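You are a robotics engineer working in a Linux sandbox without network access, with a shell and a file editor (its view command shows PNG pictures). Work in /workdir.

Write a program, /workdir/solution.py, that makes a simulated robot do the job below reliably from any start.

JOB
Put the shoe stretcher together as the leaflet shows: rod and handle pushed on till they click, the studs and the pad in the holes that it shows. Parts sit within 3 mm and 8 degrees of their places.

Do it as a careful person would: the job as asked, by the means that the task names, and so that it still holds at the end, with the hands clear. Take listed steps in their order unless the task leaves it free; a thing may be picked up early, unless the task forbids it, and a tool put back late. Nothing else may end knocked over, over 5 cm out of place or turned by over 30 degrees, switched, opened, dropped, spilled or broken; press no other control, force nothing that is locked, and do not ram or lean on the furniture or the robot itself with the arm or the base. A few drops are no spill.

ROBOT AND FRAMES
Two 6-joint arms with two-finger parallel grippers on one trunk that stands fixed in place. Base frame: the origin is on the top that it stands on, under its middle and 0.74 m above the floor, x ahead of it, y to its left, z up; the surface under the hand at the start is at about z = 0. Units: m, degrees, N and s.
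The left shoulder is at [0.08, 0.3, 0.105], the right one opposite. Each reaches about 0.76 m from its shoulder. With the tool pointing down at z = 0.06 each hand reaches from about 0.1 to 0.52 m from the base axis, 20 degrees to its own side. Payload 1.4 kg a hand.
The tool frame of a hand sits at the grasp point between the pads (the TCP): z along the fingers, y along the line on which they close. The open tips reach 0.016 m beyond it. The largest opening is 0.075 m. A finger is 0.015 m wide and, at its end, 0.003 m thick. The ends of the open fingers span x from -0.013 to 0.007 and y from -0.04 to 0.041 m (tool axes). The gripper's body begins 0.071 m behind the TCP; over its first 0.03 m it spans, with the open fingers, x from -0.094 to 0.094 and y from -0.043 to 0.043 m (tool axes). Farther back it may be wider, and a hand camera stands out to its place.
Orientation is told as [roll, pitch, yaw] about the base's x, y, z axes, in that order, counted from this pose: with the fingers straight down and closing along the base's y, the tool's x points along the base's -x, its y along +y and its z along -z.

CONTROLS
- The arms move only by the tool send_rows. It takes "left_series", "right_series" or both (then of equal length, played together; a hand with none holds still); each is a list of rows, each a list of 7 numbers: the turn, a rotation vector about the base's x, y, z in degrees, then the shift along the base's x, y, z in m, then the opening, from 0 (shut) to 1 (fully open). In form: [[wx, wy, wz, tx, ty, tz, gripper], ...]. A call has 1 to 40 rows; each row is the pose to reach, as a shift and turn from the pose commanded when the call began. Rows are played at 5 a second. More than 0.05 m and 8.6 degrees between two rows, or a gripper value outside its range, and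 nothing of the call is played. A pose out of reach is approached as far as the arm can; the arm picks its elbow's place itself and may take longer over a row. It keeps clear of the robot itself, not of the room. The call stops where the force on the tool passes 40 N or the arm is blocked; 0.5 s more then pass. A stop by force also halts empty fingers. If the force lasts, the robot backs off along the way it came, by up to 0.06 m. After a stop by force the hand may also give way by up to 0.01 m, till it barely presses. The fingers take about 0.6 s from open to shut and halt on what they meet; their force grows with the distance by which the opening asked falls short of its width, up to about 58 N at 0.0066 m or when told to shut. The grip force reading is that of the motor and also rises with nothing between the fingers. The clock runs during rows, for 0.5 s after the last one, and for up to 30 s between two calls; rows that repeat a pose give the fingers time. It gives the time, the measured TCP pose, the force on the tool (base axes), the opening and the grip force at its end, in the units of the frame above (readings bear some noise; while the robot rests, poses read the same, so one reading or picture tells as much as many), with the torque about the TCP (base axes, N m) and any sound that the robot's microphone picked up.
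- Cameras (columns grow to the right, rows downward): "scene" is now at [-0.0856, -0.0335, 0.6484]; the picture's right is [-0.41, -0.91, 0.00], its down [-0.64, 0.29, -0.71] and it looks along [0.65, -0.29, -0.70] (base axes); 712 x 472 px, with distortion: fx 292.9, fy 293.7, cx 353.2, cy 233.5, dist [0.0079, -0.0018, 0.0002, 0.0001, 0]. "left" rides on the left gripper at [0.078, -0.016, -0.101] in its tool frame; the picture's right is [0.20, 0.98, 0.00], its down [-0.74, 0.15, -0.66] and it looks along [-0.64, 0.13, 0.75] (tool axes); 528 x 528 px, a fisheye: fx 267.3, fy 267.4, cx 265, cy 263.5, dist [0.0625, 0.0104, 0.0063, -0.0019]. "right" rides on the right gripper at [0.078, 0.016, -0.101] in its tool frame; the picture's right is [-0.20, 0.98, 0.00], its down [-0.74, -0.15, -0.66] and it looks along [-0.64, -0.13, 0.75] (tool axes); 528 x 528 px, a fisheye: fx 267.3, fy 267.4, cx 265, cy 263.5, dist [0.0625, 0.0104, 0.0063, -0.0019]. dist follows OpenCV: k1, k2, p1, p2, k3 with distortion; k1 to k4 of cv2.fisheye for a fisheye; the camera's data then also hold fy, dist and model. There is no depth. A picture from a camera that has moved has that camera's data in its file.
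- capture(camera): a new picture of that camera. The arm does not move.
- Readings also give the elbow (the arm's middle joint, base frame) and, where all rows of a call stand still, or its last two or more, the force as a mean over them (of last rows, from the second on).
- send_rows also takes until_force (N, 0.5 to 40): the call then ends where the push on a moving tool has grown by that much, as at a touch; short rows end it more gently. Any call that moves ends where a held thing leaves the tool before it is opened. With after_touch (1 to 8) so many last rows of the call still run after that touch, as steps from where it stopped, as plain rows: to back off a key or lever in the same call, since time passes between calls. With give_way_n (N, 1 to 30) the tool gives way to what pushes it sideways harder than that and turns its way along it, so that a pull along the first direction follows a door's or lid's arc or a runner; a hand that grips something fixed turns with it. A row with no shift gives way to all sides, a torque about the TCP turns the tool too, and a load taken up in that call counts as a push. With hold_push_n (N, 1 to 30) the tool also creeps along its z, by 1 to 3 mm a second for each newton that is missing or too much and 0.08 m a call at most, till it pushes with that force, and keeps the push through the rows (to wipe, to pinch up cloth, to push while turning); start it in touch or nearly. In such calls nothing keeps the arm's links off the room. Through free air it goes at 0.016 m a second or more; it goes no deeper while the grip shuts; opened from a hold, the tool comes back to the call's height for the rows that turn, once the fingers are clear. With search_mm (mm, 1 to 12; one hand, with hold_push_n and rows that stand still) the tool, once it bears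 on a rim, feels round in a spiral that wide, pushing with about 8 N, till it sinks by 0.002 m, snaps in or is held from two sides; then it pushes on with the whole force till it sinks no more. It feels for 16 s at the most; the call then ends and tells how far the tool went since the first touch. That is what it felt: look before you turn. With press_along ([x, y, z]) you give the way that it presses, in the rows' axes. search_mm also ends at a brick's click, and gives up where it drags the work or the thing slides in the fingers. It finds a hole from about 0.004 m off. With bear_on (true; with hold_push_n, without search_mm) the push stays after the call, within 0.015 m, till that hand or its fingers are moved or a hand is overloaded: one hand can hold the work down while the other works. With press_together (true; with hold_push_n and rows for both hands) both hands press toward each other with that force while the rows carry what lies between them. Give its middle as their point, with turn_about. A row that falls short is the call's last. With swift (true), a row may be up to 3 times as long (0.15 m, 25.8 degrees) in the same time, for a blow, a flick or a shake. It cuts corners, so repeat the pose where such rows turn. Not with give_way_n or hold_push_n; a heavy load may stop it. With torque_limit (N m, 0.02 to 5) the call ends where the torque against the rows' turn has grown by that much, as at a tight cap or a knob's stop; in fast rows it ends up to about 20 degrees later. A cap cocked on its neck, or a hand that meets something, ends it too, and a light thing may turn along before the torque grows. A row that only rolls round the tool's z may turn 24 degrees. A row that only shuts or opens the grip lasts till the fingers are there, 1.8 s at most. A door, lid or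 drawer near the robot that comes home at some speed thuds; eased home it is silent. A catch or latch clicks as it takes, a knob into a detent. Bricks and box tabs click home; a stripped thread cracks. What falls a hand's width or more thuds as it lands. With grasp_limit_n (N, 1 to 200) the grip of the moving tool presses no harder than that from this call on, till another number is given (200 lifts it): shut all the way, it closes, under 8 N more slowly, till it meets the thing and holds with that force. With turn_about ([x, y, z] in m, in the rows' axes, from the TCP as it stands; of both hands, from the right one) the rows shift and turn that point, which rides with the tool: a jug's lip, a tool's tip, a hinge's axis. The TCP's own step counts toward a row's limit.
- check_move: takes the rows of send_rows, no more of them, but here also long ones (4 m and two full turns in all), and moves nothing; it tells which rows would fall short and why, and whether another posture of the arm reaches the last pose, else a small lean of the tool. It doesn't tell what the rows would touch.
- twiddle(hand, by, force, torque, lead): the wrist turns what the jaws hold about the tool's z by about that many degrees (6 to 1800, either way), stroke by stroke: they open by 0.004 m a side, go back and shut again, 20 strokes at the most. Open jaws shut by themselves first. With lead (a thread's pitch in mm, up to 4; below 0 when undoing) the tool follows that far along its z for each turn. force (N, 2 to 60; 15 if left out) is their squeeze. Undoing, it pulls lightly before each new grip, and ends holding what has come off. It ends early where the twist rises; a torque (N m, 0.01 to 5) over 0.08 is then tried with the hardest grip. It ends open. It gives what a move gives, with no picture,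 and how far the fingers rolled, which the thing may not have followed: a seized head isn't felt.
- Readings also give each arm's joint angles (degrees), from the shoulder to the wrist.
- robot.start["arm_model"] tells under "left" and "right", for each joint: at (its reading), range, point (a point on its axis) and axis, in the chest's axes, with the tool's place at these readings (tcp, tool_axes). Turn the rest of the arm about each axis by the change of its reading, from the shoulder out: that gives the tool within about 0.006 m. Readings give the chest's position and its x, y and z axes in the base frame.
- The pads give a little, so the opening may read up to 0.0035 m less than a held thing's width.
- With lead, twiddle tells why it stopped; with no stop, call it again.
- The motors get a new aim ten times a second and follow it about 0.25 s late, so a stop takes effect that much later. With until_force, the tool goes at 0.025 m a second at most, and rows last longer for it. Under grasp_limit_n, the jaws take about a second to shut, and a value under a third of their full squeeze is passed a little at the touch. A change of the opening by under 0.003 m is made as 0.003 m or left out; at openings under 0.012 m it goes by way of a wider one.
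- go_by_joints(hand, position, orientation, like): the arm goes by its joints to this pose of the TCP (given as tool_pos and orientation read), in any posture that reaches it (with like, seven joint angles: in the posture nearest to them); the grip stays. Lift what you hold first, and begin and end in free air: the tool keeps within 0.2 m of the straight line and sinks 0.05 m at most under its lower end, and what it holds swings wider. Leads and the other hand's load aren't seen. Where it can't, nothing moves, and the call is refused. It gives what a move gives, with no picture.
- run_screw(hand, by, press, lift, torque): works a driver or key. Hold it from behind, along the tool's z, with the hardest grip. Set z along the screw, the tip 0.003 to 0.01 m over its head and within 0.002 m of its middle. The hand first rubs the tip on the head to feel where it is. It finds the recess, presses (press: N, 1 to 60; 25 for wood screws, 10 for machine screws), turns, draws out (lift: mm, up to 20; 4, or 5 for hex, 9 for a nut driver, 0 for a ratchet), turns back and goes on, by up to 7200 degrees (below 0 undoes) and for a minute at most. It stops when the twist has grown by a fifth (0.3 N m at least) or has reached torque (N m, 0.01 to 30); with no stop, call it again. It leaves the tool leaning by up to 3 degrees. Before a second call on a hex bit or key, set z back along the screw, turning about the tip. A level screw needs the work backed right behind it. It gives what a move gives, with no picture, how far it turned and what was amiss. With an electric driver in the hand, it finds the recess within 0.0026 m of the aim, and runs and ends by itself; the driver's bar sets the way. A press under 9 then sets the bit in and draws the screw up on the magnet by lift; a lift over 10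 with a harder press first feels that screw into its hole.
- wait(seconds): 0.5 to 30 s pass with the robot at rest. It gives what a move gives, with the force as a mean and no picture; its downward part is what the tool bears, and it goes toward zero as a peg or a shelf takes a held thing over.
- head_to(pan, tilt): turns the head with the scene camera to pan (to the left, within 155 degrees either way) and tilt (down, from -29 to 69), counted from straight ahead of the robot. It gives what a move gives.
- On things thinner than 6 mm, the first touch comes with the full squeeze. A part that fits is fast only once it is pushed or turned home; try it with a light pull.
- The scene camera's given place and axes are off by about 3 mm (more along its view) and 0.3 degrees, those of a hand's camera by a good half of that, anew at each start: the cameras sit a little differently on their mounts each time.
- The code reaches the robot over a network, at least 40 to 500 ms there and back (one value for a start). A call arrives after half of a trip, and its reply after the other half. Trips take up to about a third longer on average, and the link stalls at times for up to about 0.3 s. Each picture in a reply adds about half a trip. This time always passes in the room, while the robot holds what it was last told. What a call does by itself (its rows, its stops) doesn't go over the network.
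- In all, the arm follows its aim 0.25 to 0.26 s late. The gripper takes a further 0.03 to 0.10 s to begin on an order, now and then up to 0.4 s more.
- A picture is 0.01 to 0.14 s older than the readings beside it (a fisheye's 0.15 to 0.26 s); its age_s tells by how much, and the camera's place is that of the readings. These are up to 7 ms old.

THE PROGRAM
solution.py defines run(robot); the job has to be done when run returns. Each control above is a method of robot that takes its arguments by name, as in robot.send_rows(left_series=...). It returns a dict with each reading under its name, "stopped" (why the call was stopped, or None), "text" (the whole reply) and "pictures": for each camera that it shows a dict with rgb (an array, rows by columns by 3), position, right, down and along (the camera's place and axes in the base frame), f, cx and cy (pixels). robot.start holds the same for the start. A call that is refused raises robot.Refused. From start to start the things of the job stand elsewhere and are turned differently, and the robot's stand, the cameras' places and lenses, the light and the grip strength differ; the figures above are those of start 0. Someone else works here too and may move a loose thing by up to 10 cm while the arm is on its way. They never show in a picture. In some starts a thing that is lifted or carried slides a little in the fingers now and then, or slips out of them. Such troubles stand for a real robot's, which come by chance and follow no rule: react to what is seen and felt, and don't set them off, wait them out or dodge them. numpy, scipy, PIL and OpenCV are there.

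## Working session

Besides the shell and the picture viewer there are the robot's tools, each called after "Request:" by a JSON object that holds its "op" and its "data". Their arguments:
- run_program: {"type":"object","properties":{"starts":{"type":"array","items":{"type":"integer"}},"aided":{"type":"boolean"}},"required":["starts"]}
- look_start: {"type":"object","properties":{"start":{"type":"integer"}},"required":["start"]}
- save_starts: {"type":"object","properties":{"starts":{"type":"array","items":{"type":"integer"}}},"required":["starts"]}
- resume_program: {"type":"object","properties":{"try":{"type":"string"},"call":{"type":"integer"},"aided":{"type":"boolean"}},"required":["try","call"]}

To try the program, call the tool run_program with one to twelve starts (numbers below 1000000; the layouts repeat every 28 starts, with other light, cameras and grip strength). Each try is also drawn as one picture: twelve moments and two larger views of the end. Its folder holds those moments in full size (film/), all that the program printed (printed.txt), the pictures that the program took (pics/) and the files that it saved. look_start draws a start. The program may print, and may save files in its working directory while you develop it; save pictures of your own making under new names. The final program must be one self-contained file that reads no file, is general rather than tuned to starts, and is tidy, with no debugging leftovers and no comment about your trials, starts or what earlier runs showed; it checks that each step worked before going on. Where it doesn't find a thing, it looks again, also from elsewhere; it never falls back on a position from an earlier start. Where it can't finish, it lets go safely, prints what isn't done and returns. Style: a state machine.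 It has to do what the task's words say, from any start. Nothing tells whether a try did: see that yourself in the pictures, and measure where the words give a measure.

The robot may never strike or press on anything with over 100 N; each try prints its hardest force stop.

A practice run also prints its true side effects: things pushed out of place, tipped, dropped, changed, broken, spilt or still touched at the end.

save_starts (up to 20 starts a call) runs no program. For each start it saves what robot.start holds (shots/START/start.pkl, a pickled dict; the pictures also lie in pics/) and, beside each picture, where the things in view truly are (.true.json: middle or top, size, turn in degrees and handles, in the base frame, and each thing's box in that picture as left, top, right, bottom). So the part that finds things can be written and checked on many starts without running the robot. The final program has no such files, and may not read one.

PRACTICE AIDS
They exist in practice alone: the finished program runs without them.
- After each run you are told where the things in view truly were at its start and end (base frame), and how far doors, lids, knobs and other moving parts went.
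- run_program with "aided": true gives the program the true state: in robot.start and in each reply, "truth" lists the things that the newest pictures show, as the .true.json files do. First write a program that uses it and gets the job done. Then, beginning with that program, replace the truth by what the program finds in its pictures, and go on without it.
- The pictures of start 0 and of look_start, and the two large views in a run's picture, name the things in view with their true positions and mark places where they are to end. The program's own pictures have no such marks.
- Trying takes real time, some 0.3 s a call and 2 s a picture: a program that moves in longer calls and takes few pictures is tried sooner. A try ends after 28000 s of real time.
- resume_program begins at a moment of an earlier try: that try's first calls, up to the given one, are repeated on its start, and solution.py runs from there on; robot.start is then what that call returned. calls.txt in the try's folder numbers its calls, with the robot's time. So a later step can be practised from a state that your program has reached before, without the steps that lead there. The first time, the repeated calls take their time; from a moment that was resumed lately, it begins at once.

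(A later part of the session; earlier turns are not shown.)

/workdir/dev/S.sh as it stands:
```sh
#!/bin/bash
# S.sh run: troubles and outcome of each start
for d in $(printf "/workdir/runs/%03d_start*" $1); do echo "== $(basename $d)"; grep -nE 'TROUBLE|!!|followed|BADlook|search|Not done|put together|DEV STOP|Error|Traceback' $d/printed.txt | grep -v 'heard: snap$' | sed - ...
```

Request:
{"op": "run_program", "data": {"starts": [300,333,363,376,406,511,1009,2047], "aided": true}}

```text
start 300: the program ran to its end; ended at 1124 s after 465 calls; force stops 0; side effects: none; picture: runs/029_start300/film.png
truly, at the start (base frame, m): stretcher toe block middle [0.256, 0.09, 0.031], turned 173.0 degrees; length spacer middle [0.535, -0.049, 0.035], turned 0.0 degrees; stretcher heel block middle [0.684, 0.166, 0.032], turned 76.0 degrees; bunion stud middle [0.14, -0.07, 0.032], turned 0.0 degrees; bunion stud middle [0.188, -0.07, 0.032], turned 0.0 degrees; bunion stud middle [0.236, -0.07, 0.032], turned 0.0 degrees; instep pad middle [0.165, -0.01, 0.032], turned 0.0 degrees; stretcher rod middle [0.385, -0.049, 0.033], turned -90.0 degrees; stretcher handle middle [0.639, -0.025, 0.034], turned -179.0 degrees; shoe stretcher leaflet middle [0.402, 0.342, 0.133], turned -2.0 degrees; shoe stretcher project board middle [0.4, 0.05, 0.005], turned 0.0 degrees; parts rack middle [0.4, -0.04, 0.021], turned 0.0 degrees
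truly, at the end (base frame, m): stretcher toe block middle [0.246, 0.088, 0.031], turned 179.0 degrees; length spacer middle [0.348, 0.089, 0.032], turned 1.0 degrees; stretcher heel block middle [0.396, 0.089, 0.032], turned 0.0 degrees; bunion stud middle [0.255, 0.105, 0.043], turned -60.0 degrees; bunion stud middle [0.23, 0.071, 0.039], turned -14.0 degrees; bunion stud middle [0.205, 0.105, 0.036], turned -60.0 degrees; instep pad middle [0.282, 0.089, 0.049], turned -161.0 degrees; stretcher handle middle [0.442, 0.09, 0.033], turned 98.0 degrees; shoe stretcher leaflet middle [0.402, 0.342, 0.133], turned -2.0 degrees
[8.4 -0.6 -0.3] toe err[8.5 -0.3 -0. ] miss[0.7 -0.6 0.5]
  look 160 [441] l pad 1.00/47 | pad err[8.5 0.3 0.7] toe err[8.5 -0.3 -0. ]
   closed 27.1 for 27.4
MAKE_ROOM pad [call 441, 1331 s, clock 1065]
LINE_UP pad [call 441, 1331 s, clock 1065]
  look 161 [444] l board 0.58/113 pad 1.00/47 | pad err[8.4 0.5 -0.3] toe err[8.6 -0.1 -0. ] off[46. -0.7 2.2] tilt[-0.4 0.4] toe@[-78.1 38.9] 0.5 bias[-0.1 -0. -0.1 0. -0.1 -0.2]
  look 162 [446] l board 0.55/100 pad 1.00/47 | pad err[8.1 0.4 0.4] toe err[7.9 -0.1 -0. ] off[23.8 1.2 -0.3] tilt[-0.3 -0. ] toe@[-78.8 38.9] 0.4 bias[0. -0. -0.1 -0.1 0.1 0.1]
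  look 163 [448] l board 0.55/197 pad 1.00/45 | pad err[8.5 0.3 0.2] toe err[8. -0. -0.] off[17.5 -1. -0.5] tilt[0.1 0.1] toe@[-78.6 39.1] 0.5 bias[0. -0. -0.2 0. 0.1 0.2]
  look 164 [450] l board 0.54/198 pad 1.00/45 | pad err[7.6 -0.3 0.1] toe err[7.8 -0. -0. ] off[18.4 -0.6 -0.8] tilt[0.2 0.2] toe@[-78.9 39.1] 0.5 bias[0. -0. -0.2 0.1 0.1 0.2]
  look 165 [452] l board 0.55/195 pad 1.00/47 | pad err[7.6 0. 0.5] toe err[7.9 0. -0. ] off[17.8 0.6 0.3] tilt[-0.1 0. ] toe@[-78.8 39.1] 0.5 bias[0. -0. -0.2 0.1 0.1 0.1]
ENGAGE pad [call 452, 1360 s, clock 1092]
  look 166 [454] l board 0.64/143 pad 1.00/46 | pad err[7.8 -0.2 0.4] toe err[7.6 -0. -0. ] off[0.7 0.5 -0.3] tilt[-0. 0.2] toe@[-79.1 39.2] 0.6 bias[0. -0. -0.2 0.1 0.1 0.1]
SEAT pad [call 454, 1367 s, clock 1097]
   exert l 3deg [-1.3  0.7 -1.7] F [14.1  0.7  0.9]
   exert l 0deg [ 1.2 -0.9  1.5] F [0.3 1.5 0.9]
  look 167 [457] l board 0.65/142 pad 1.00/45 | pad err[7.9 -0.4 0.5] toe err[7.6 -0. -0. ] off[0.8 0.3 -0.3] tilt[-0.2 0.4] toe@[-79. 39.2] 0.6 bias[0. -0. -0.2 0.1 0.1 0.1]
LET_GO pad [call 457, 1372 s, clock 1101]
CHECK pad [call 459, 1376 s, clock 1105]
  look 168 [460] l board 0.54/104 pad 0.98/57 | pad err[7.7 -0.4 1.5] toe err[7.8 0.1 -0. ] off[1.8 0.1 0.1] tilt[0.5 0. ] toe@[-78.8 39.3] 0.6 bias[0. -0. -0.2 0.1 0.1 0.1]
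CHOOSE pad [call 460, 1377 s, clock 1105]
INSPECT toe [call 460, 1377 s, clock 1105]
  look 169 [462] l toe 0.99/103
   final {'rod': [-0.0018, -0.0002, 0.0001], 'spacer': [0.0006, -0.0, -0.0005], 'heel': [0.0009, 0.0002, 0.0006], 'handle': [-0.0, -0.0002, -0.0], 'stud1': [0.0008, 0.0004, -0.0002], 'stud2': [0.0003, -0.0003, 0.0004], 'stud3': [0.0005, -0.0002, -0.0002], 'pad': [0.0009, 0.0001, 0.0]}
RETURN_BOARD toe [call 462, 1381 s, clock 1110]
   drawn 0 [([0.4, 0.05, 0.005], 0.0)] [408.9  49.8]
FINISH toe [call 462, 1381 s, clock 1110]
The shoe stretcher is put together.

start 333: the program ran to its end; ended at 1394 s after 563 calls; force stops 1, the hardest at 45 N; side effects: none; picture: runs/029_start333/film.png
truly, at the start (base frame, m): stretcher toe block middle [0.256, 0.09, 0.031], turned 172.0 degrees; length spacer middle [0.535, -0.049, 0.035], turned 0.0 degrees; stretcher heel block middle [0.687, 0.126, 0.032], turned 128.0 degrees; bunion stud middle [0.14, -0.07, 0.032], turned 0.0 degrees; bunion stud middle [0.188, -0.07, 0.032], turned 0.0 degrees; bunion stud middle [0.236, -0.07, 0.032], turned 0.0 degrees; instep pad middle [0.165, -0.01, 0.032], turned 0.0 degrees; stretcher rod middle [0.385, -0.049, 0.033], turned -90.0 degrees; stretcher handle middle [0.639, -0.025, 0.034], turned 174.0 degrees; shoe stretcher leaflet middle [0.407, 0.343, 0.133], turned -1.0 degrees; shoe stretcher project board middle [0.4, 0.05, 0.005], turned 0.0 degrees; parts rack middle [0.4, -0.04, 0.021], turned 0.0 degrees
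truly, at the end (base frame, m): stretcher toe block middle [0.246, 0.092, 0.031], turned 177.0 degrees; length spacer middle [0.348, 0.09, 0.032], turned -2.0 degrees; stretcher heel block middle [0.395, 0.089, 0.032], turned -1.0 degrees; bunion stud middle [0.256, 0.109, 0.043], turned -62.0 degrees; bunion stud middle [0.229, 0.076, 0.039], turned -19.0 degrees; bunion stud middle [0.205, 0.111, 0.036], turned -61.0 degrees; instep pad middle [0.281, 0.091, 0.049], turned -165.0 degrees; stretcher handle middle [0.442, 0.087, 0.033], turned -95.0 degrees; shoe stretcher leaflet middle [0.436, 0.312, 0.133], turned 1.0 degrees
  look 184 [535] l pad 0.94/50 | pad err[5.8 -0.9 -0.3] toe err[5.6 -0.8 0. ] miss[0.3 0.3 -56.1]
  look 185 [537] l pad 0.96/55 | pad err[5.9 -0.9 -0.3] toe err[5.7 -0.8 0. ] miss[-0.7 -1. -34.2]
  look 186 [539] l pad 1.00/60 | pad err[5.9 -0.9 -0.3] toe err[5.7 -0.8 0. ] miss[0.5 1.5 -18.6]
  look 187 [541] l pad 0.98/66 | pad err[5.9 -0.9 -0.3] toe err[5.6 -0.9 0. ] miss[0.3 -0.3 0.1]
  look 188 [544] l pad 1.00/46 | pad err[5.7 -1.5 0.6] toe err[5.7 -0.8 0. ]
   closed 26.5 for 27.4
MAKE_ROOM pad [call 544, 1685 s, clock 1346]
LINE_UP pad [call 544, 1685 s, clock 1346]
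  look 189 [547] l board 0.70/117 pad 1.00/46 | pad err[6.3 -0.5 -0.2] toe err[5.7 -0.7 0. ] off[47.1 -1. 2.4] tilt[-0.3 0.6] toe@[-79.4 42.2] -1.2 bias[-0.2 -0.1 -0.1 0. -0.1 -0.1]
  look 190 [549] l board 0.47/102 pad 1.00/46 | pad err[5.7 -1.4 -0.1] toe err[5.2 -0.8 0. ] off[24.2 0.2 -0.5] tilt[-0.3 0.3] toe@[-79.9 42.2] -1.2 bias[0.1 0. -0. -0. 0.2 0.1]
  look 191 [551] l board 0.48/101 pad 1.00/46 | pad err[5.3 -0.5 -0.1] toe err[5.1 -0.7 0. ] off[17.2 0.1 -0.2] tilt[0. -0.2] toe@[-80. 42.3] -1.2 bias[0.1 -0.1 0. -0.1 0.2 0.1]
ENGAGE pad [call 551, 1705 s, clock 1364]
  look 192 [553] l board 0.55/175 pad 1.00/45 | pad err[6.4 -0.9 0.4] toe err[5.5 -0.7 0. ] off[0.7 -0.2 0. ] tilt[0.3 0.2] toe@[-79.7 42.3] -1.1 bias[0.1 -0.1 0. -0.1 0.2 0.1]
SEAT pad [call 553, 1714 s, clock 1370]
   exert l 3deg [-0.8  0.6 -0.5] F [14.5 -0.3 -1.6]
   exert l 0deg [ 0.9 -0.9  0.9] F [ 0.2 -0.4  0.2]
  look 193 [556] l board 0.55/175 pad 1.00/45 | pad err[6.1 -1. 0.4] toe err[5.2 -0.8 0. ] off[0.7 -0.2 0. ] tilt[0.3 0.3] toe@[-80. 42.3] -1.1 bias[0.1 -0.1 0. -0.1 0.2 0.1]
LET_GO pad [call 556, 1720 s, clock 1374]
CHECK pad [call 558, 1725 s, clock 1378]
  look 194 [559] l board 0.65/106 pad 1.00/55 | pad err[6. -0.8 0.3] toe err[5. -0.8 0. ] off[0.6 -0.1 -0. ] tilt[-0.3 0. ] toe@[-80.2 42.3] -1.1 bias[0.1 -0.1 0. -0.1 0.2 0.1]
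CHOOSE pad [call 559, 1726 s, clock 1378]
INSPECT toe [call 559, 1726 s, clock 1378]
  look 195 [561] l toe 0.99/100
   final {'rod': [-0.0018, -0.0002, 0.0], 'spacer': [0.0004, 0.0001, -0.0006], 'heel': [0.0005, 0.0002, 0.0006], 'handle': [0.0, -0.0001, 0.0], 'stud1': [0.0004, 0.0004, 0.0003], 'stud2': [0.0004, 0.0002, 0.0001], 'stud3': [0.0005, 0.0001, -0.0002], 'pad': [0.0007, -0.0002, 0.0001]}
RETURN_BOARD toe [call 561, 1734 s, clock 1382]
   drawn 0 [([0.401, 0.048, 0.005], 0.0)] [407.1  46.4]
FINISH toe [call 561, 1734 s, clock 1382]
The shoe stretcher is put together.

start 363: the program ran to its end; ended at 1594 s after 590 calls; force stops 0; side effects: none; picture: runs/029_start363/film.png
truly, at the start (base frame, m): stretcher toe block middle [0.256, 0.09, 0.031], turned 172.0 degrees; length spacer middle [0.535, -0.049, 0.035], turned 0.0 degrees; stretcher heel block middle [0.673, 0.111, 0.032], turned 158.0 degrees; bunion stud middle [0.14, -0.07, 0.032], turned 0.0 degrees; bunion stud middle [0.188, -0.07, 0.032], turned 0.0 degrees; bunion stud middle [0.236, -0.07, 0.032], turned 0.0 degrees; instep pad middle [0.165, -0.01, 0.032], turned 0.0 degrees; stretcher rod middle [0.385, -0.049, 0.033], turned -90.0 degrees; stretcher handle middle [0.639, -0.025, 0.034], turned 174.0 degrees; shoe stretcher leaflet middle [0.388, 0.344, 0.133], turned -3.0 degrees; shoe stretcher project board middle [0.4, 0.05, 0.005], turned 0.0 degrees; parts rack middle [0.4, -0.04, 0.021], turned 0.0 degrees
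truly, at the end (base frame, m): stretcher toe block middle [0.244, 0.092, 0.031], turned 179.0 degrees; length spacer middle [0.346, 0.091, 0.032], turned 0.0 degrees; stretcher heel block middle [0.395, 0.091, 0.032], turned -1.0 degrees; bunion stud middle [0.254, 0.108, 0.043], turned -59.0 degrees; bunion stud middle [0.228, 0.074, 0.039], turned -165.0 degrees; bunion stud middle [0.203, 0.109, 0.036], turned 165.0 degrees; instep pad middle [0.28, 0.091, 0.049], turned 69.0 degrees; stretcher handle middle [0.44, 0.091, 0.033], turned -105.0 degrees; shoe stretcher leaflet middle [0.388, 0.344, 0.133], turned -3.0 degrees
1.5]
  look 202 [564] l board 0.39/130 pad 1.00/56 | pad err[-3.4 -0.1 -0.2] toe err[-3.2 -0.1 -0. ] miss[0.5 0.2 -35.8]
  look 203 [566] l board 0.41/126 pad 1.00/62 | pad err[-3.3 -0.1 -0.2] toe err[-3.1 -0.1 -0. ] miss[-0.6 0.2 -17.2]
  look 204 [568] l board 0.45/124 pad 0.93/68 | pad err[-3.4 -0. -0.2] toe err[-3.2 -0.1 -0. ] miss[-0.6 -0.2 -0.9]
  look 205 [571] l board 0.43/123 pad 0.98/50 | pad err[-2.7 0.6 -0.3] toe err[-3.2 -0. -0. ]
   closed 27.0 for 27.4
MAKE_ROOM pad [call 571, 1872 s, clock 1542]
LINE_UP pad [call 571, 1872 s, clock 1542]
  look 206 [573] l board 0.52/196 pad 0.92/50 | pad err[-2.9 0.6 -0.3] toe err[-3.1 0.1 -0. ] off[47.1 -2.4 0.7] tilt[1. 0.6] toe@[-80.2 41.5] -0.3 bias[0.1 -0.1 -0. -0.1 0. 0.2]
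  look 207 [575] l board 0.52/194 spacer 0.72/18 pad 1.00/50 | pad err[-3. 1.2 0.2] toe err[-3.2 0.3 -0. ] off[23.5 -0. -0.3] tilt[-0. -0.1] toe@[-80.3 41.7] -0.2 bias[0. -0.2 0. -0.2 0.1 0.1]
  look 208 [577] l board 0.52/192 pad 1.00/50 | pad err[-2.9 1.2 -0.1] toe err[-3.2 0.3 -0. ] off[17.2 -0.1 -0.3] tilt[0. 0.1] toe@[-80.2 41.8] -0.2 bias[0. -0.2 -0. -0. 0.1 0.2]
ENGAGE pad [call 577, 1887 s, clock 1557]
  look 209 [579] l board 0.56/178 pad 0.98/50 | pad err[-2.9 1.1 0.6] toe err[-2.9 0.4 -0. ] off[0.9 -0.3 0. ] tilt[-0.1 0.5] toe@[-79.9 42. ] -0.1 bias[0. -0.2 -0. -0. 0.1 0.2]
SEAT pad [call 579, 1895 s, clock 1563]
   exert l 3deg [-1.6  0.1  0.1] F [14.1 -0.2 -0.5]
   exert l 0deg [ 1.7  0.1 -0.3] F [-0.2  0.2  0.8]
  look 210 [582] l board 0.56/177 heel 0.73/11 pad 1.00/49 | pad err[-2.7 1.1 0.6] toe err[-2.6 0.4 -0. ] off[0.9 -0.3 0.1] tilt[0.1 0.8] toe@[-79.7 42. ] -0.1 bias[0. -0.2 -0. -0. 0.1 0.2]
LET_GO pad [call 582, 1901 s, clock 1567]
CHECK pad [call 584, 1905 s, clock 1572]
  look 211 [585] l board 0.51/194 pad 0.96/56 | pad err[-3.6 1. 0.7] toe err[-3.5 0.2 -0. ] off[1. -0.1 0. ] tilt[-0.2 0. ] toe@[-80.6 41.8] -0.1 bias[0. -0.2 -0. -0. 0.1 0.2]
CHOOSE pad [call 585, 1907 s, clock 1572]
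INSPECT toe [call 585, 1907 s, clock 1572]
  look 212 [587] l toe 0.98/101
   final {'rod': [-0.0016, -0.0001, 0.0002], 'spacer': [0.0005, -0.0002, -0.0005], 'heel': [0.0003, 0.0003, 0.0003], 'handle': [-0.0, 0.0, -0.0], 'stud1': [0.0005, 0.0, -0.0], 'stud2': [0.0005, -0.0003, 0.0004], 'stud3': [0.0005, -0.0, -0.0002], 'pad': [0.0009, -0.0002, 0.0001]}
RETURN_BOARD toe [call 587, 1911 s, clock 1577]
   drawn 0 [([0.4, 0.05, 0.005], 0.0)] [397.3  50.4]
FINISH toe [call 587, 1911 s, clock 1577]
The shoe stretcher is put together.

start 376: the program ran to its end; ended at 1411 s after 584 calls; force stops 0; side effects: none; picture: runs/029_start376/film.png
truly, at the start (base frame, m): stretcher toe block middle [0.356, 0.09, 0.031], turned 171.0 degrees; length spacer middle [0.635, -0.049, 0.035], turned 0.0 degrees; stretcher heel block middle [0.735, 0.09, 0.032], turned 0.0 degrees; bunion stud middle [0.24, -0.07, 0.032], turned 0.0 degrees; bunion stud middle [0.288, -0.07, 0.032], turned 0.0 degrees; bunion stud middle [0.336, -0.07, 0.032], turned 0.0 degrees; instep pad middle [0.265, -0.01, 0.032], turned 0.0 degrees; stretcher rod middle [0.485, -0.049, 0.033], turned -90.0 degrees; stretcher handle middle [0.739, -0.025, 0.034], turned 174.0 degrees; shoe stretcher leaflet middle [0.544, 0.334, 0.133], turned 2.0 degrees; shoe stretcher project board middle [0.5, 0.05, 0.005], turned 0.0 degrees; parts rack middle [0.5, -0.04, 0.021], turned 0.0 degrees
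truly, at the end (base frame, m): stretcher toe block middle [0.345, 0.088, 0.031], turned 180.0 degrees; length spacer middle [0.448, 0.088, 0.032], turned 0.0 degrees; stretcher heel block middle [0.495, 0.088, 0.032], turned 0.0 degrees; bunion stud middle [0.354, 0.106, 0.043], turned -59.0 degrees; bunion stud middle [0.329, 0.072, 0.039], turned -163.0 degrees; bunion stud middle [0.304, 0.106, 0.036], turned -60.0 degrees; instep pad middle [0.382, 0.088, 0.049], turned -15.0 degrees; stretcher handle middle [0.542, 0.088, 0.033], turned 91.0 degrees; shoe stretcher leaflet middle [0.544, 0.334, 0.133], turned 2.0 degrees
1315]
   exert l 3deg [-1.4  0.3 -0.3] F [13.7  0.2  0.3]
   exert l 0deg [ 1.1 -0.5  0.6] F [ 1.3 -1.6 -1.2]
  look 193 [546] l pad 1.00/46 | pad err[2. -1.9 0.7] toe err[1.9 -1.9 -0. ] off[1. -0.1 -0.1] tilt[0.1 0.2] toe@[-76.6 39.9] -0.6 bias[-0.1 -0.1 0.1 -0. -0.1 -0.1]
LET_GO pad [call 546, 1577 s, clock 1319]
CHECK pad [call 548, 1581 s, clock 1324]
  look 194 [549] l board 0.52/193 pad 0.98/56 | pad err[2.2 -1.7 1. ] toe err[2.2 -1.8 -0. ] off[1.3 0. 0. ] tilt[-0.1 0. ] toe@[-76.4 40. ] -0.5 bias[-0.1 -0.1 0.1 -0. -0.1 -0.1]
CHOOSE pad [call 549, 1583 s, clock 1324]
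INSPECT toe [call 549, 1583 s, clock 1324]
  look 195 [551] l toe 0.99/102
   final {'rod': [-0.0016, -0.0002, 0.0002], 'spacer': [0.0005, -0.0003, -0.0005], 'heel': [0.0006, 0.0001, 0.0004], 'handle': [-0.0001, -0.0, -0.0], 'stud1': [0.0004, 0.0004, 0.0004], 'stud2': [0.0004, 0.0004, 0.0003], 'stud3': [0.0005, 0.0003, 0.0004], 'pad': [0.0009, 0.0, -0.0]}
RETURN_BOARD toe [call 551, 1587 s, clock 1328]
  look 196 [554] l
  look 197 [556] l
  look 198 [560] r
  look 199 [562] r
   tips z 0.0036 0.0048   exert l 24deg [  0.7 -13.2   0.7] F [-4.  24.5 -1. ] r 23deg [ 0.  14.1  1.7] F [ -5.8 -24.   -1.8]
   tips z 0.0038 0.005   exert l 24deg [0.5 0.1 0.2] F [-3.6 22.4 -0.3] r 22deg [ 0.4 -0.1  0.2] F [ -6.1 -23.8  -0.9]
   tips z 0.0036 0.0051   exert l 24deg [ 0.4 -0.2 -0.1] F [-6.7 23.1 -0.8] r 22deg [ 0.5 -0.1  0.2] F [ -7.7 -23.5  -1.5]
   tips z 0.0037 0.0052   exert l 23deg [ 0.5 -0.   0.1] F [-8.3 24.3 -1.5] r 21deg [ 0.5 -0.1  0.1] F [ -8.  -24.2  -1.3]
   tips z 0.0049 0.006   exert l 23deg [18.6 -2.1  0.8] F [-4.8 22.5 -4.8] r 23deg [17.7 -1.9  0.5] F [ -5.5 -22.5  -4.3]
   tips z 0.0048 0.0057   exert l 23deg [17.5 -0.9 -0.1] F [-6.8 23.3 -4.2] r 23deg [16.7  0.1 -0.3] F [ -9.1 -24.4  -3.5]
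   tips z 0.0044 0.0057   exert l 23deg [18.8  0.6 -0.4] F [-7.5 22.6 -4.5] r 22deg [18.5  1.3 -0. ] F [ -9.2 -23.   -2.6]
   tips z 0.0048 0.0054   exert l 23deg [18.9 -1.4  0.4] F [-6.9 21.4 -3.6] r 22deg [19.2 -0.4 -0.3] F [ -8.3 -23.4  -3.3]
   tips z 0.0048 0.0054   exert l 23deg [20.2 -1.1  0. ] F [-6.  21.3 -2.2] r 21deg [20.6  0.   0. ] F [ -9.3 -23.8  -4.2]
   tips z 0.0035 0.0034   exert l 0deg [-1.4  7.6 -1.3] F [1.6 1.2 0.8] r 0deg [-0.6 -8.9 -2. ] F [ 3.5 -0.5  0.4]
  look 200 [578] s board 0.71/147 toe 0.91/56
  look 201 [579] l
  look 202 [580] r
   drawn 2 [([0.498, 0.049, 0.005], 0.0)] [500.   47.4]
FINISH toe [call 580, 1656 s, clock 1389]
The shoe stretcher is put together.

start 406: the program ran to its end; ended at 941 s after 392 calls; force stops 0; side effects: ss board is still touched; ss toe is still touched; ss heel is still touched; picture: runs/029_start406/film.png
truly, at the start (base frame, m): stretcher toe block middle [0.338, 0.073, 0.031], turned 165.0 degrees; length spacer middle [0.598, -0.099, 0.035], turned -7.0 degrees; stretcher heel block middle [0.738, 0.081, 0.032], turned 165.0 degrees; bunion stud middle [0.204, -0.071, 0.032], turned -7.0 degrees; bunion stud middle [0.251, -0.077, 0.032], turned -7.0 degrees; bunion stud middle [0.299, -0.083, 0.032], turned -7.0 degrees; instep pad middle [0.236, -0.015, 0.032], turned -7.0 degrees; stretcher rod middle [0.45, -0.081, 0.033], turned -97.0 degrees; stretcher handle middle [0.704, -0.087, 0.034], turned 167.0 degrees; shoe stretcher leaflet middle [0.533, 0.334, 0.133], turned 0.0 degrees; shoe stretcher project board middle [0.476, 0.016, 0.005], turned -7.0 degrees; parts rack middle [0.465, -0.073, 0.021], turned -7.0 degrees
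truly, at the end (base frame, m): stretcher toe block middle [0.244, 0.07, 0.031], turned 148.0 degrees; length spacer middle [0.333, 0.02, 0.032], turned -30.0 degrees; stretcher heel block middle [0.456, -0.026, 0.041], turned -24.0 degrees; bunion stud middle [0.113, -0.065, 0.032], turned -11.0 degrees; bunion stud middle [0.161, -0.074, 0.032], turned -11.0 degrees; bunion stud middle [0.208, -0.084, 0.032], turned -11.0 degrees; instep pad middle [0.15, -0.011, 0.032], turned -11.0 degrees; stretcher rod middle [0.354, 0.008, 0.033], turned 61.0 degrees; shoe stretcher project board middle [0.392, 0.028, 0.005], turned -7.0 degrees; parts rack middle [0.374, -0.086, 0.021], turned -11.0 degrees; shoe stretcher leaflet middle [0.533, 0.334, 0.133], turned 0.0 degrees
 toe@[-76. 28.9] -7.6 bias[0. 0.3 0.1 1.2 0.8 -0.6]
ENGAGE heel [call 368, 1128 s, clock 872]
  look 131 [370] r heel 0.95/111 rod 0.63/54 | heel err[-3. 0.9 0.7] toe err[-4.5 1.6 0. ] off[77. 3.5 9.1] tilt[-1.2 1.3] toe@[-78.3 28.4] -7.9 bias[0. 0.3 0.1 1.2 0.8 -0.6]
  look 132 [373] r rack 0.61/30 heel 0.96/116 rod 0.52/52 | heel err[-4.3 1.9 1.7] toe err[-5.3 2.4 0. ] off[76.4 7.1 12.1] tilt[-0.8 3.2] toe@[-80.1 25.9] -9.9 bias[0. 0.3 0.1 1.2 0.8 -0.6]
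LINE_UP heel [call 373, 1177 s, clock 890]
   [374] send_rows !! stopped in row 11 (left hand): the held thing left the tool; the commanded pose is now the measured one
   followed toe [ 0.   0.  -2.8  4.7 -6.8  0. ]
  look 133 [377] r rack 0.42/22 heel 0.99/114 rod 0.67/64 | heel err[-1.6 0.6 0.7] toe err[-2.3 2.2 0. ] off[80. 14.3 5.8] tilt[3.2 -0.2] toe@[-75.6 19. ] -12.6 bias[-0.1 0.3 0.2 1.1 0.8 -0.6]
  look 134 [379] r rack 0.00/19 heel 0.96/103 rod 0.72/65 | heel err[-2.1 2.1 0.5] toe err[-2.6 3. 0. ] off[81.3 10. 5.4] tilt[0.5 0.3] toe@[-75.8 19.6] -13.0 bias[-0.2 0.2 0.2 1.5 0.9 -0.8]
   followed toe [ 0.  -0.  -1.9 -0.3 -3.1  0. ]
  look 135 [381] r heel 0.97/106 rod 0.74/69 | heel err[-1.9 2.1 1.1] toe err[-2.6 3.2 0. ] off[81.9 11.7 6. ] tilt[2. 0.2] toe@[-76.1 16.5] -14.9 bias[-0.2 0.1 0.4 1.7 0.9 -0.8]
  look 136 [383] r heel 0.94/108 rod 0.74/69 | heel err[-2.2 2.3 0.6] toe err[-3.2 3.8 0. ] off[82.9 9.8 5.4] tilt[0.5 0.4] toe@[-76.6 15.5] -15.6 bias[-0.3 0.1 0.3 2.3 1. -0.9]
   followed toe [ 0.   0.  -2.  -0.1 -2.2  0. ]
  look 137 [385] r rack 0.08/15 heel 0.98/109 rod 0.68/72 | heel err[-2.3 2. 1.3] toe err[-2.8 5.3 0. ] off[82.6 11.1 6.2] tilt[1.9 0.2] toe@[-77.2 13.3] -17.6 bias[-0.3 0.1 0.3 2.6 1. -1. ]
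ENGAGE heel [call 385, 1250 s, clock 917]
  look 138 [387] r rack 0.02/24 heel 0.98/106 rod 0.51/53 | heel err[-4. 2.7 1.1] toe err[-4.8 5.2 0. ] off[77.2 5.2 9.3] tilt[-0.7 1.5] toe@[-80.2 11.7] -18.7 bias[-0.3 0.1 0.3 2.6 1. -1. ]
  look 139 [390] r rack 0.07/28 heel 0.96/111 spacer 0.00/15 handle 0.00/14 | heel err[-3.8 1. 1.4] toe err[-5.2 8.4 0. ] off[77.1 -9.1 13. ] tilt[-2.5 3.1] toe@[-80.2 11.7] -18.7 bias[-0.3 0.1 0.3 2.6 1. -1. ]
LINE_UP heel [call 390, 1307 s, clock 936]
  look 140 [392] r rack 0.02/34 heel 0.96/107 rod 0.00/17 spacer 0.00/34 LOST['toe'] | heel err[-1. 1. 0.3] toe err[-6.5 8.8 0. ] off[88.9 -6.2 8.9] tilt[0.5 0.8] toe@[-80.3 11.7] -18.7 bias[-0.3 0.3 0.3 2.2 0.5 -0.7]
  TROUBLE the toe is not where it was
RECOVER heel [call 392, 1322 s, clock 941]
DEV STOP

start 511: the program ran to its end; ended at 718 s after 276 calls; force stops 0; side effects: ss toe is still touched; picture: runs/029_start511/film.png
truly, at the start (base frame, m): stretcher toe block middle [0.349, 0.075, 0.031], turned 165.0 degrees; length spacer middle [0.611, -0.095, 0.035], turned -7.0 degrees; stretcher heel block middle [0.781, 0.065, 0.032], turned -136.0 degrees; bunion stud middle [0.216, -0.071, 0.032], turned -7.0 degrees; bunion stud middle [0.263, -0.077, 0.032], turned -7.0 degrees; bunion stud middle [0.311, -0.082, 0.032], turned -7.0 degrees; instep pad middle [0.247, -0.014, 0.032], turned -7.0 degrees; stretcher rod middle [0.462, -0.079, 0.033], turned -97.0 degrees; stretcher handle middle [0.716, -0.083, 0.034], turned 167.0 degrees; shoe stretcher leaflet middle [0.539, 0.339, 0.133], turned 2.0 degrees; parts rack middle [0.477, -0.071, 0.021], turned -7.0 degrees; shoe stretcher project board middle [0.488, 0.019, 0.005], turned -7.0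 degrees
truly, at the end (base frame, m): stretcher toe block middle [0.249, 0.089, 0.031], turned 170.0 degrees; length spacer middle [0.35, 0.073, 0.032], turned -9.0 degrees; stretcher heel block middle [0.688, 0.079, 0.032], turned -136.0 degrees; bunion stud middle [0.124, -0.061, 0.032], turned -6.0 degrees; bunion stud middle [0.172, -0.066, 0.032], turned -6.0 degrees; bunion stud middle [0.22, -0.071, 0.032], turned -6.0 degrees; instep pad middle [0.155, -0.004, 0.032], turned -6.0 degrees; stretcher rod middle [0.374, 0.07, 0.033], turned 81.0 degrees; stretcher handle middle [0.625, -0.068, 0.034], turned 116.0 degrees; shoe stretcher project board middle [0.395, 0.031, 0.005], turned -6.0 degrees; parts rack middle [0.385, -0.057, 0.021], turned -6.0 degrees; shoe stretcher leaflet middle [0.539, 0.339, 0.133], turned 2.0 degrees
1 -2.6 -0.4] toe err[5.2 -2.4 -0. ] off[137.3 -2.9 19.6] tilt[-0.5 0.3] toe@[-70.6 38.4] -1.2 bias[-0. 0.4 -0.1 0. 0.1 -0. ]
   exert l 3deg [-4.9  5.4 -4.2] F [-0.1 -0.4  8.6]
  look 93 [256] r spacer 0.93/30 | spacer err[6. -2.2 -0. ] toe err[5.3 -3.3 -0. ] off[127.8 1. -6.8] tilt[0.3 -0.6] toe@[-70.7 38.1] -1.4 bias[-0. -0.4 0. -0.1 0.1 0.1]
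  look 94 [258] r spacer 1.00/36 | spacer err[6.2 -2.1 -0. ] toe err[5.2 -3.3 -0. ] off[121.1 1. 0. ] tilt[0.1 -0.1] toe@[-70.8 37.9] -1.6 bias[-0.1 -0.2 -0.1 -0.1 -0. -0. ]
  look 95 [260] r spacer 1.00/37 | spacer err[6.3 -2.7 -0.3] toe err[5.6 -3.3 -0. ] off[121. -0.4 -1.2] tilt[-0.1 -0.1] toe@[-70.5 37.8] -1.6 bias[-0.1 -0.2 -0.2 -0. -0.1 -0. ]
  look 96 [262] r spacer 1.00/37 | spacer err[6.5 -1.9 -0.6] toe err[5.7 -3.4 -0. ] off[122.1 -0.6 -0.5] tilt[-0.1 -0.2] toe@[-70.3 37.8] -1.6 bias[-0.1 -0.2 -0.3 -0.1 -0.1 -0.1]
ENGAGE spacer [call 262, 794 s, clock 680]
  look 97 [264] r spacer 1.00/35 | spacer err[5.8 -2.5 -0.8] toe err[5.8 -3.6 -0. ] off[105.2 -0.7 -0.8] tilt[-0.4 0.1] toe@[-70.3 37.8] -1.4 bias[-0.1 -0.2 -0.3 -0.1 -0.1 -0.1]
SEAT spacer [call 264, 807 s, clock 687]
  look 98 [266] r toe 0.72/53 spacer 1.00/36 | spacer err[5.1 -2.1 -0.4] toe err[5.1 -2.4 -0. ] off[72.9 -0.4 -0.5] tilt[0.4 0.2] toe@[-71.9 38. ] -2.0 bias[-0.1 -0.2 -0.3 -0.1 -0.1 -0.1]
  look 99 [268] r spacer 1.00/32 | spacer err[5. -1.9 -0.4] toe err[4.9 -2. -0. ] off[37.8 -0.1 -0.4] tilt[0.7 0.2] toe@[-73.2 38.4] -2.6 bias[-0.1 -0.2 -0.3 -0.1 -0.1 -0.1]
  look 100 [270] r spacer 1.00/17 | spacer err[4.5 -1.1 -0.3] toe err[5.6 -1.6 -0. ] off[3.6 -0. -0.3] tilt[0.9 -0.2] toe@[-75.7 38. ] -3.4 bias[-0.1 -0.2 -0.3 -0.1 -0.1 -0.1]
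   exert r 6deg [-5.7  2.1  0.3] F [ 4.5  0.2 -0.7] l 1deg [ 1.3 -1.   0.2] F [-3.9  0.7  7.7]
   exert l 0deg [-0.6 -0.6  0.6] F [ 0.   0.3 -0.2] r 0deg [ 4.6 -1.5  0.4] F [-0.2  0.2 -0.1]
  look 101 [273] r spacer 1.00/16 | spacer err[6. -1.5 -1. ] toe err[5.2 -1.8 -0. ] off[1.1 -0. 0.1] tilt[0.8 -0.4] toe@[-75. 38.8] -2.8 bias[-0.1 -0.2 -0.3 -0.1 -0.1 -0.1]
LET_GO spacer [call 273, 862 s, clock 712]
CHECK spacer [call 275, 872 s, clock 718]
  look 102 [276] r heel 0.70/10 spacer 1.00/39 | spacer err[6.5 -1.8 0.6] toe err[6.3 -1.7 -0. ] off[0.5 -0.3 -0.4] tilt[-0.1 -0.2] toe@[-73.9 39.1] -2.7 bias[-0.1 -0.2 -0.3 -0.1 -0.1 -0.1]
CHOOSE spacer [call 276, 874 s, clock 718]
PLAN heel [call 276, 874 s, clock 718]
   plan cost inf
  TROUBLE the heel is out of reach
RECOVER heel [call 276, 881 s, clock 718]
DEV STOP

start 1009: the program ran to its end; ended at 885 s after 405 calls; force stops 0; side effects: none; picture: runs/029_start1009/film.png
truly, at the start (base frame, m): stretcher toe block middle [0.366, -0.036, 0.031], turned 121.0 degrees; length spacer middle [0.437, -0.339, 0.035], turned -50.0 degrees; stretcher heel block middle [0.635, -0.334, 0.032], turned 152.0 degrees; bunion stud middle [0.168, -0.048, 0.032], turned -50.0 degrees; bunion stud middle [0.199, -0.085, 0.032], turned -50.0 degrees; bunion stud middle [0.23, -0.122, 0.032], turned -50.0 degrees; instep pad middle [0.231, -0.029, 0.032], turned -50.0 degrees; stretcher rod middle [0.341, -0.224, 0.033], turned -140.0 degrees; stretcher handle middle [0.521, -0.404, 0.034], turned 124.0 degrees; parts rack middle [0.357, -0.229, 0.021], turned -50.0 degrees; shoe stretcher project board middle [0.427, -0.172, 0.005], turned -50.0 degrees; shoe stretcher leaflet middle [0.662, 0.027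, 0.133], turned -46.0 degrees
truly, at the end (base frame, m): stretcher toe block middle [0.355, -0.028, 0.031], turned 128.0 degrees; length spacer middle [0.42, -0.106, 0.032], turned -50.0 degrees; stretcher heel block middle [0.451, -0.144, 0.032], turned -51.0 degrees; bunion stud middle [0.374, -0.024, 0.043], turned -141.0 degrees; bunion stud middle [0.332, -0.026, 0.039], turned 175.0 degrees; bunion stud middle [0.342, 0.015, 0.036], turned -171.0 degrees; instep pad middle [0.377, -0.055, 0.049], turned -80.0 degrees; stretcher handle middle [0.48, -0.179, 0.033], turned -146.0 degrees; parts rack middle [0.358, -0.229, 0.021], turned -50.0 degrees
-0.7 -4.4 -0. ] off[18.7 1.9 0.6] tilt[-0.1 -0. ] toe@[-80.7 35.9] -0.4 bias[0.1 0. -0.1 -0. 0. 0.2]
ENGAGE pad [call 379, 1186 s, clock 821]
  look 148 [381] r pad 1.00/46 | pad err[-1.2 -4.2 1.1] toe err[-1.7 -4.3 -0. ] off[13.5 3. -0.5] tilt[-1.4 -0.4] toe@[-81.7 36. ] -0.4 bias[0.1 0. -0.1 -0. 0. 0.2]
  look 149 [384] r pad 1.00/44 | pad err[-0.8 -4.4 0.6] toe err[-0.7 -4.9 -0. ] off[12.9 3.9 2.3] tilt[-2.2 -1.1] toe@[-81.5 36. ] -0.4 bias[0.1 0. -0.1 -0. 0. 0.2]
LINE_UP pad [call 384, 1210 s, clock 839]
  look 150 [387] r pad 1.00/44 | pad err[-2. -4.4 0.5] toe err[-1.1 -4.9 -0. ] off[21.8 -0.6 -0.9] tilt[0.1 0.3] toe@[-81.8 36. ] -0.3 bias[0.1 -0. -0.1 0. 0. 0.1]
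  look 151 [389] r pad 1.00/44 | pad err[-1.1 -3.8 1.2] toe err[-0.4 -4.9 -0. ] off[17.6 -0.9 0.9] tilt[0. -0.] toe@[-81.2 36. ] -0.4 bias[0.1 -0.1 -0.1 0. 0. 0. ]
  look 152 [391] r pad 1.00/44 | pad err[-1.4 -4.4 0.9] toe err[-0.1 -4.9 -0. ] off[18.2 -2.2 0.7] tilt[-0. -0.] toe@[-80.8 36. ] -0.4 bias[0.1 -0. -0.1 0. 0. 0. ]
  look 153 [393] r pad 1.00/44 | pad err[-1.4 -4.4 0.7] toe err[-0.5 -4.8 -0. ] off[19. -1.5 -0.3] tilt[-0.2 0.2] toe@[-81.2 36.1] -0.4 bias[0. 0. -0.1 0. -0. 0.1]
ENGAGE pad [call 393, 1235 s, clock 860]
  look 154 [395] r pad 1.00/43 | pad err[-1.3 -4.5 1.1] toe err[-1. -4.5 -0. ] off[1.4 0. 0.1] tilt[-0.3 0.2] toe@[-80.9 35.9] -0.2 bias[0. 0. -0.1 0. -0. 0.1]
SEAT pad [call 395, 1242 s, clock 865]
   exert r 4deg [-2.8 -1.3 -1.1] F [14.2  0.4  1. ]
   exert r 0deg [2.4 1.1 1.4] F [ 0.6 -1.9  0.2]
  look 155 [398] r pad 1.00/43 | pad err[-0.2 -4.4 1.3] toe err[-0.8 -4.5 -0. ] off[1.6 0. 0.6] tilt[-0.4 0.2] toe@[-80.7 36. ] -0.2 bias[0. 0. -0.1 0. -0. 0.1]
LET_GO pad [call 398, 1248 s, clock 869]
CHECK pad [call 400, 1251 s, clock 873]
  look 156 [401] r pad 1.00/57 | pad err[-0.1 -4.9 0.4] toe err[-1. -4.8 -0. ] off[0.8 -0.2 0.2] tilt[-0.5 0. ] toe@[-81.7 35.8] -0.2 bias[0. 0. -0.1 0. -0. 0.1]
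CHOOSE pad [call 401, 1252 s, clock 873]
INSPECT toe [call 401, 1252 s, clock 873]
  look 157 [403] r toe 0.97/131
   final {'rod': [-0.0003, -0.0, -0.0001], 'spacer': [0.0004, 0.0002, -0.0009], 'heel': [0.0016, 0.0001, 0.0004], 'handle': [0.0002, -0.0001, 0.0], 'stud1': [0.0005, 0.0003, 0.0003], 'stud2': [0.0, 0.0003, 0.0002], 'stud3': [0.0003, 0.0001, -0.0001], 'pad': [0.0004, -0.0002, 0.0003]}
RETURN_BOARD toe [call 403, 1257 s, clock 878]
   drawn 0 [([0.427, -0.172, 0.005], -50.0)] [ 423.4 -174.7]
FINISH toe [call 403, 1257 s, clock 878]
The shoe stretcher is put together.

start 2047: the program ran to its end; ended at 642 s after 309 calls; force stops 0; side effects: none; picture: runs/029_start2047/film.png
truly, at the start (base frame, m): stretcher toe block middle [0.34, -0.206, 0.031], turned 81.0 degrees; length spacer middle [0.201, -0.485, 0.035], turned -90.0 degrees; stretcher heel block middle [0.346, -0.627, 0.032], turned -163.0 degrees; bunion stud middle [0.18, -0.09, 0.032], turned -90.0 degrees; bunion stud middle [0.18, -0.138, 0.032], turned -90.0 degrees; bunion stud middle [0.18, -0.186, 0.032], turned -90.0 degrees; instep pad middle [0.24, -0.115, 0.032], turned -90.0 degrees; stretcher rod middle [0.201, -0.335, 0.033], turned 180.0 degrees; stretcher handle middle [0.225, -0.589, 0.034], turned 84.0 degrees; shoe stretcher project board middle [0.3, -0.35, 0.005], turned -90.0 degrees; shoe stretcher leaflet middle [0.58, -0.345, 0.133], turned -90.0 degrees; parts rack middle [0.21, -0.35, 0.021], turned -90.0 degrees
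truly, at the end (base frame, m): stretcher toe block middle [0.335, -0.202, 0.031], turned 85.0 degrees; length spacer middle [0.328, -0.304, 0.032], turned -94.0 degrees; stretcher heel block middle [0.326, -0.352, 0.032], turned -94.0 degrees; bunion stud middle [0.351, -0.213, 0.043], turned -109.0 degrees; bunion stud middle [0.319, -0.186, 0.039], turned 146.0 degrees; bunion stud middle [0.355, -0.163, 0.036], turned -64.0 degrees; instep pad middle [0.333, -0.238, 0.049], turned 116.0 degrees; stretcher rod middle [0.327, -0.329, 0.033], turned 176.0 degrees; stretcher handle middle [0.322, -0.398, 0.033], turned 170.0 degrees; parts rack middle [0.211, -0.35, 0.021], turned -90.0 degrees; shoe stretcher project board middle [0.3, -0.35, 0.005], turned -90.0 degrees
oe err[-1.4 -2.3 0. ] off[24.7 -0.5 -1. ] tilt[-0.1 -0.2] toe@[-72.6 29.9] -3.6 bias[0.1 0. -0.2 0. 0.1 0.3]
  look 113 [286] r pad 1.00/45 | pad err[-0.8 -2.3 -0. ] toe err[-1.2 -2.2 0. ] off[17.3 0.2 0.5] tilt[0.2 0.1] toe@[-72.4 30. ] -3.6 bias[0. -0.1 -0.1 0. 0.1 0.2]
ENGAGE pad [call 286, 880 s, clock 584]
  look 114 [288] r pad 1.00/46 | pad err[-1.3 -2.1 -0.1] toe err[-1.7 -2.3 0. ] off[12.2 1.3 1.6] tilt[-1.2 -1. ] toe@[-72.8 30.1] -3.6 bias[0. -0.1 -0.1 0. 0.1 0.2]
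  look 115 [291] r pad 1.00/45 | pad err[-1.6 -2.2 0.6] toe err[-1.8 -2.2 0. ] off[11.9 1.1 2.8] tilt[-1.4 -1.5] toe@[-72.9 30.1] -3.6 bias[0. -0.1 -0.1 0. 0.1 0.2]
LINE_UP pad [call 291, 905 s, clock 602]
  look 116 [294] r pad 1.00/46 | pad err[-1.4 -1.8 0.6] toe err[-1.6 -2.2 0. ] off[22.9 -1.3 0.5] tilt[0.2 0.3] toe@[-72.8 30. ] -3.6 bias[-0. -0. -0.2 0. 0.1 0.1]
  look 117 [296] r pad 1.00/45 | pad err[-1. -1.6 0.1] toe err[-1.7 -2.2 0. ] off[17.4 0.9 -0.9] tilt[-0. 0.1] toe@[-72.9 30. ] -3.6 bias[0. -0.1 -0.2 0.1 0. 0.1]
  look 118 [298] r pad 1.00/45 | pad err[-2. -1.9 0.5] toe err[-1.8 -2.2 0. ] off[17.8 -0.4 0. ] tilt[0.2 -0. ] toe@[-73. 30.1] -3.6 bias[0. -0.1 -0.1 0. 0. 0.1]
ENGAGE pad [call 298, 923 s, clock 619]
  look 119 [300] r pad 1.00/44 | pad err[-0.9 -2.2 0.7] toe err[-0.5 -1.9 0. ] off[1. 0.1 0.3] tilt[-0. 0.1] toe@[-72.7 30.1] -3.6 bias[0. -0.1 -0.1 0. 0. 0.1]
SEAT pad [call 300, 931 s, clock 624]
   exert r 4deg [-1.4 -0.3 -0.9] F [15.3  1.7 -0.4]
   exert r 0deg [1.5 0.  1. ] F [-0.6  0.2  0.7]
  look 120 [303] r pad 1.00/44 | pad err[-0.9 -2.2 0.7] toe err[-0.7 -2. 0. ] off[1. 0.1 0.1] tilt[-0.2 0.3] toe@[-72.9 30.1] -3.6 bias[0. -0.1 -0.1 0. 0. 0.1]
LET_GO pad [call 303, 937 s, clock 628]
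CHECK pad [call 305, 939 s, clock 632]
  look 121 [306] r board 0.51/194 pad 1.00/55 | pad err[-0.9 -2.3 0.6] toe err[-0.8 -2. 0. ] off[0.9 0. 0. ] tilt[0.5 0. ] toe@[-73. 30.1] -3.6 bias[0. -0.1 -0.1 0. 0. 0.1]
CHOOSE pad [call 306, 941 s, clock 632]
INSPECT toe [call 306, 941 s, clock 632]
  look 122 [308] r toe 0.93/131
   final {'rod': [-0.0011, 0.0, 0.0002], 'spacer': [0.0009, -0.0, -0.001], 'heel': [0.0004, 0.0005, 0.0005], 'handle': [-0.0001, -0.0002, -0.0001], 'stud1': [0.0004, 0.0002, 0.0], 'stud2': [0.0, -0.0001, -0.0001], 'stud3': [0.0003, -0.0004, -0.0003], 'pad': [0.0006, -0.0, 0.0002]}
RETURN_BOARD toe [call 308, 945 s, clock 638]
   drawn 0 [([0.3, -0.35, 0.005], -90.0)] [ 298.  -349.7]
FINISH toe [call 308, 945 s, clock 638]
The shoe stretcher is put together.
```

```bash
cd /workdir; dev/S.sh 29 135 22 | grep -v 'held thing left' | grep -v 'search heel True' 
```

```text
== 029_start1009
349:The shoe stretcher is put together.
pad engages 6; heel staged 1; FINISH toe [call 403, 1257 s, clock 878]
== 029_start2047
14:  search heel False 7 [13] r rod 0.87/90 LOST['heel'] | rod err[0.9 -0.9 -0.6] 
61:   followed toe [ 0.   0.  -0.1  7.1 -0.9 -0. ]
288:The shoe stretcher is put together.
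pad engages 2; FINISH toe [call 308, 945 s, clock 638]
== 029_start300
35:   followed rod [-1.9  7.2  2.5 -0.7 -0.2 -1.3]
42:   followed rod [-1.1 -4.2 -0.2  0.2 -0.2  1.8]
306:   followed pad [ 0.  -0.   0.  -0.3 -1.6 -0. ]
389:The shoe stretcher is put together.
stud2 engages 2; spacer staged 1; heel staged 1; handle staged 1; FINISH toe [call 462, 1381 s, clock 1110]
== 029_start333
37:   followed rod [-2.   1.3  1.8  1.  -0.4  6.7]
165:   [201] send_rows !! stopped in row 4 (left hand): the force on the tool passed its limit at 45 N (the readings are from after the
166:  TROUBLE stopped in row 4 (left hand): the force on the tool passed its limit at 45 N (the readings are from after the stop); the 
183:  TROUBLE the left hand doesn't get to the toe
246:  BADlook 113 [324] r | handle err[3.5 -3.2 -9.9] 
279:   followed handle [-7.   0.5 -5.1 -0.9 -3.3  0.8]
303:  TROUBLE the handle has not gone home
396:   followed pad [ 0.  -0.  -1.  -0.  -1.4 -0. ]
459:The shoe stretcher is put together.
spacer staged 1; heel staged 1; handle staged 1; FINISH toe [call 561, 1734 s, clock 1382]
== 029_start363
22:   followed heel [-0.  -0.  -5.7 -2.6 -2.4  0. ]
237:   followed handle [-1.4  5.8 -0.9  1.1 -1.5 -6. ]
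242:   followed handle [-5.6 -4.5 -3.5 -1.  -1.5  4.9]
244:  TROUBLE the right hand can't reach its goal
278:  TROUBLE the right hand can't reach its goal
287:  TROUBLE the right hand can't reach its goal
402:   followed pad [-0.  -0.   1.9  0.1 -1.8  0. ]
429:   followed pad [ 0.   0.  -0.3  0.5  2.2 -0. ]
486:The shoe stretcher is put together.
stud2 engages 3; spacer staged 1; heel staged 1; handle staged 3; FINISH toe [call 587, 1911 s, clock 1577]
== 029_start376
56:   followed toe [-0.  -0.   0.3 -0.6  0.1  0. ]
57:   followed rod [-2.1  5.   2.1 -1.5 -0.4  0.9]
68:   followed rod [-0.4 -3.8 -0.9  0.9  0.1 -1.6]
264:   followed handle [-3.   3.7 -2.1  1.1 -1.4 -4.4]
269:  TROUBLE the right hand can't reach its goal
278:  TROUBLE the right hand can't reach its goal
287:  TROUBLE the right hand can't reach its goal
299:   followed handle [-2.5 -0.1 -1.1 -1.8 -0.7  1.7]
310:   followed toe [ 0.   0.  -1.4 -0.5  2.5  0. ]
345:  TROUBLE the handle has not gone home
511:The shoe stretcher is put together.
spacer staged 1; heel staged 1; handle staged 2; FINISH toe [call 580, 1656 s, clock 1389]
== 029_start406
43:   followed heel [ 0.  -0.  -5.3  3.8 -1.9  0. ]
52:   followed rod [ 1.5 -0.1 -0.3 -0.1 -0.1  0.5]
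57:   followed rod [-1.  -2.4  0.7  0.8  0.   6.7]
126:  TROUBLE the left hand can't reach its goal
136:  TROUBLE the left hand can't reach its goal
146:  TROUBLE the left hand can't reach its goal
181:  TROUBLE the left hand can't reach its goal
194:   followed spacer [ 0.4 -0.7 -0.   0.1  0.1  1.9]
225:   followed heel [-0.6  0.7 -0.6  1.   0.4 -1.4]
260:   [284] send_rows !! left hand out of reach, approached as far as the arm can: row 1 (row 1: the arm would meet the other arm; sho
261:  TROUBLE the arms are in each other's way
264:   [288] send_rows !! right hand out of reach, approached as far as the arm can: row 3 (row 3: the arm would meet the other arm; sh
271:   [293] send_rows !! right hand out of reach, approached as far as the arm can: row 8 (row 8: the arm would meet the other arm; sh
272:  TROUBLE the arms are in each other's way
281:   [299] send_rows !! right hand out of reach, approached as far as the arm can: row 22 (row 22: the arm would meet the other arm; 
282:  TROUBLE the arms are in each other's way
312:   followed heel [ 1.   1.9 -0.3  4.6  0.2 -1.8]
321:   followed heel [ 0.8  5.4  0.1  0.1  0.1 -0.4]
327:   followed toe [ 0.   0.  -2.  -2.5 -4.1 -0. ]
heel engages 3; spacer staged 2; heel staged 2; DEV STOP
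== 029_start511
14:  search heel False 7 [15] l spacer 0.62/16 LOST['heel'] | rod err[4.4 -1.7 -0.2] 
59:   followed rod [-3.4  1.1  0.8 -0.3 -0.3  0.6]
128:  TROUBLE the left hand can't reach its goal
138:  TROUBLE the left hand can't reach its goal
148:  TROUBLE the left hand can't reach its goal
183:  TROUBLE the left hand can't reach its goal
193:  TROUBLE the left hand can't reach its goal
203:  TROUBLE the left hand can't reach its goal
213:  TROUBLE the left hand can't reach its goal
252:   followed heel [  0.    0.   -3.  -11.2  -2.9  -0. ]
274:  TROUBLE the heel is out of reach
276:DEV STOP
spacer staged 3; DEV STOP
```

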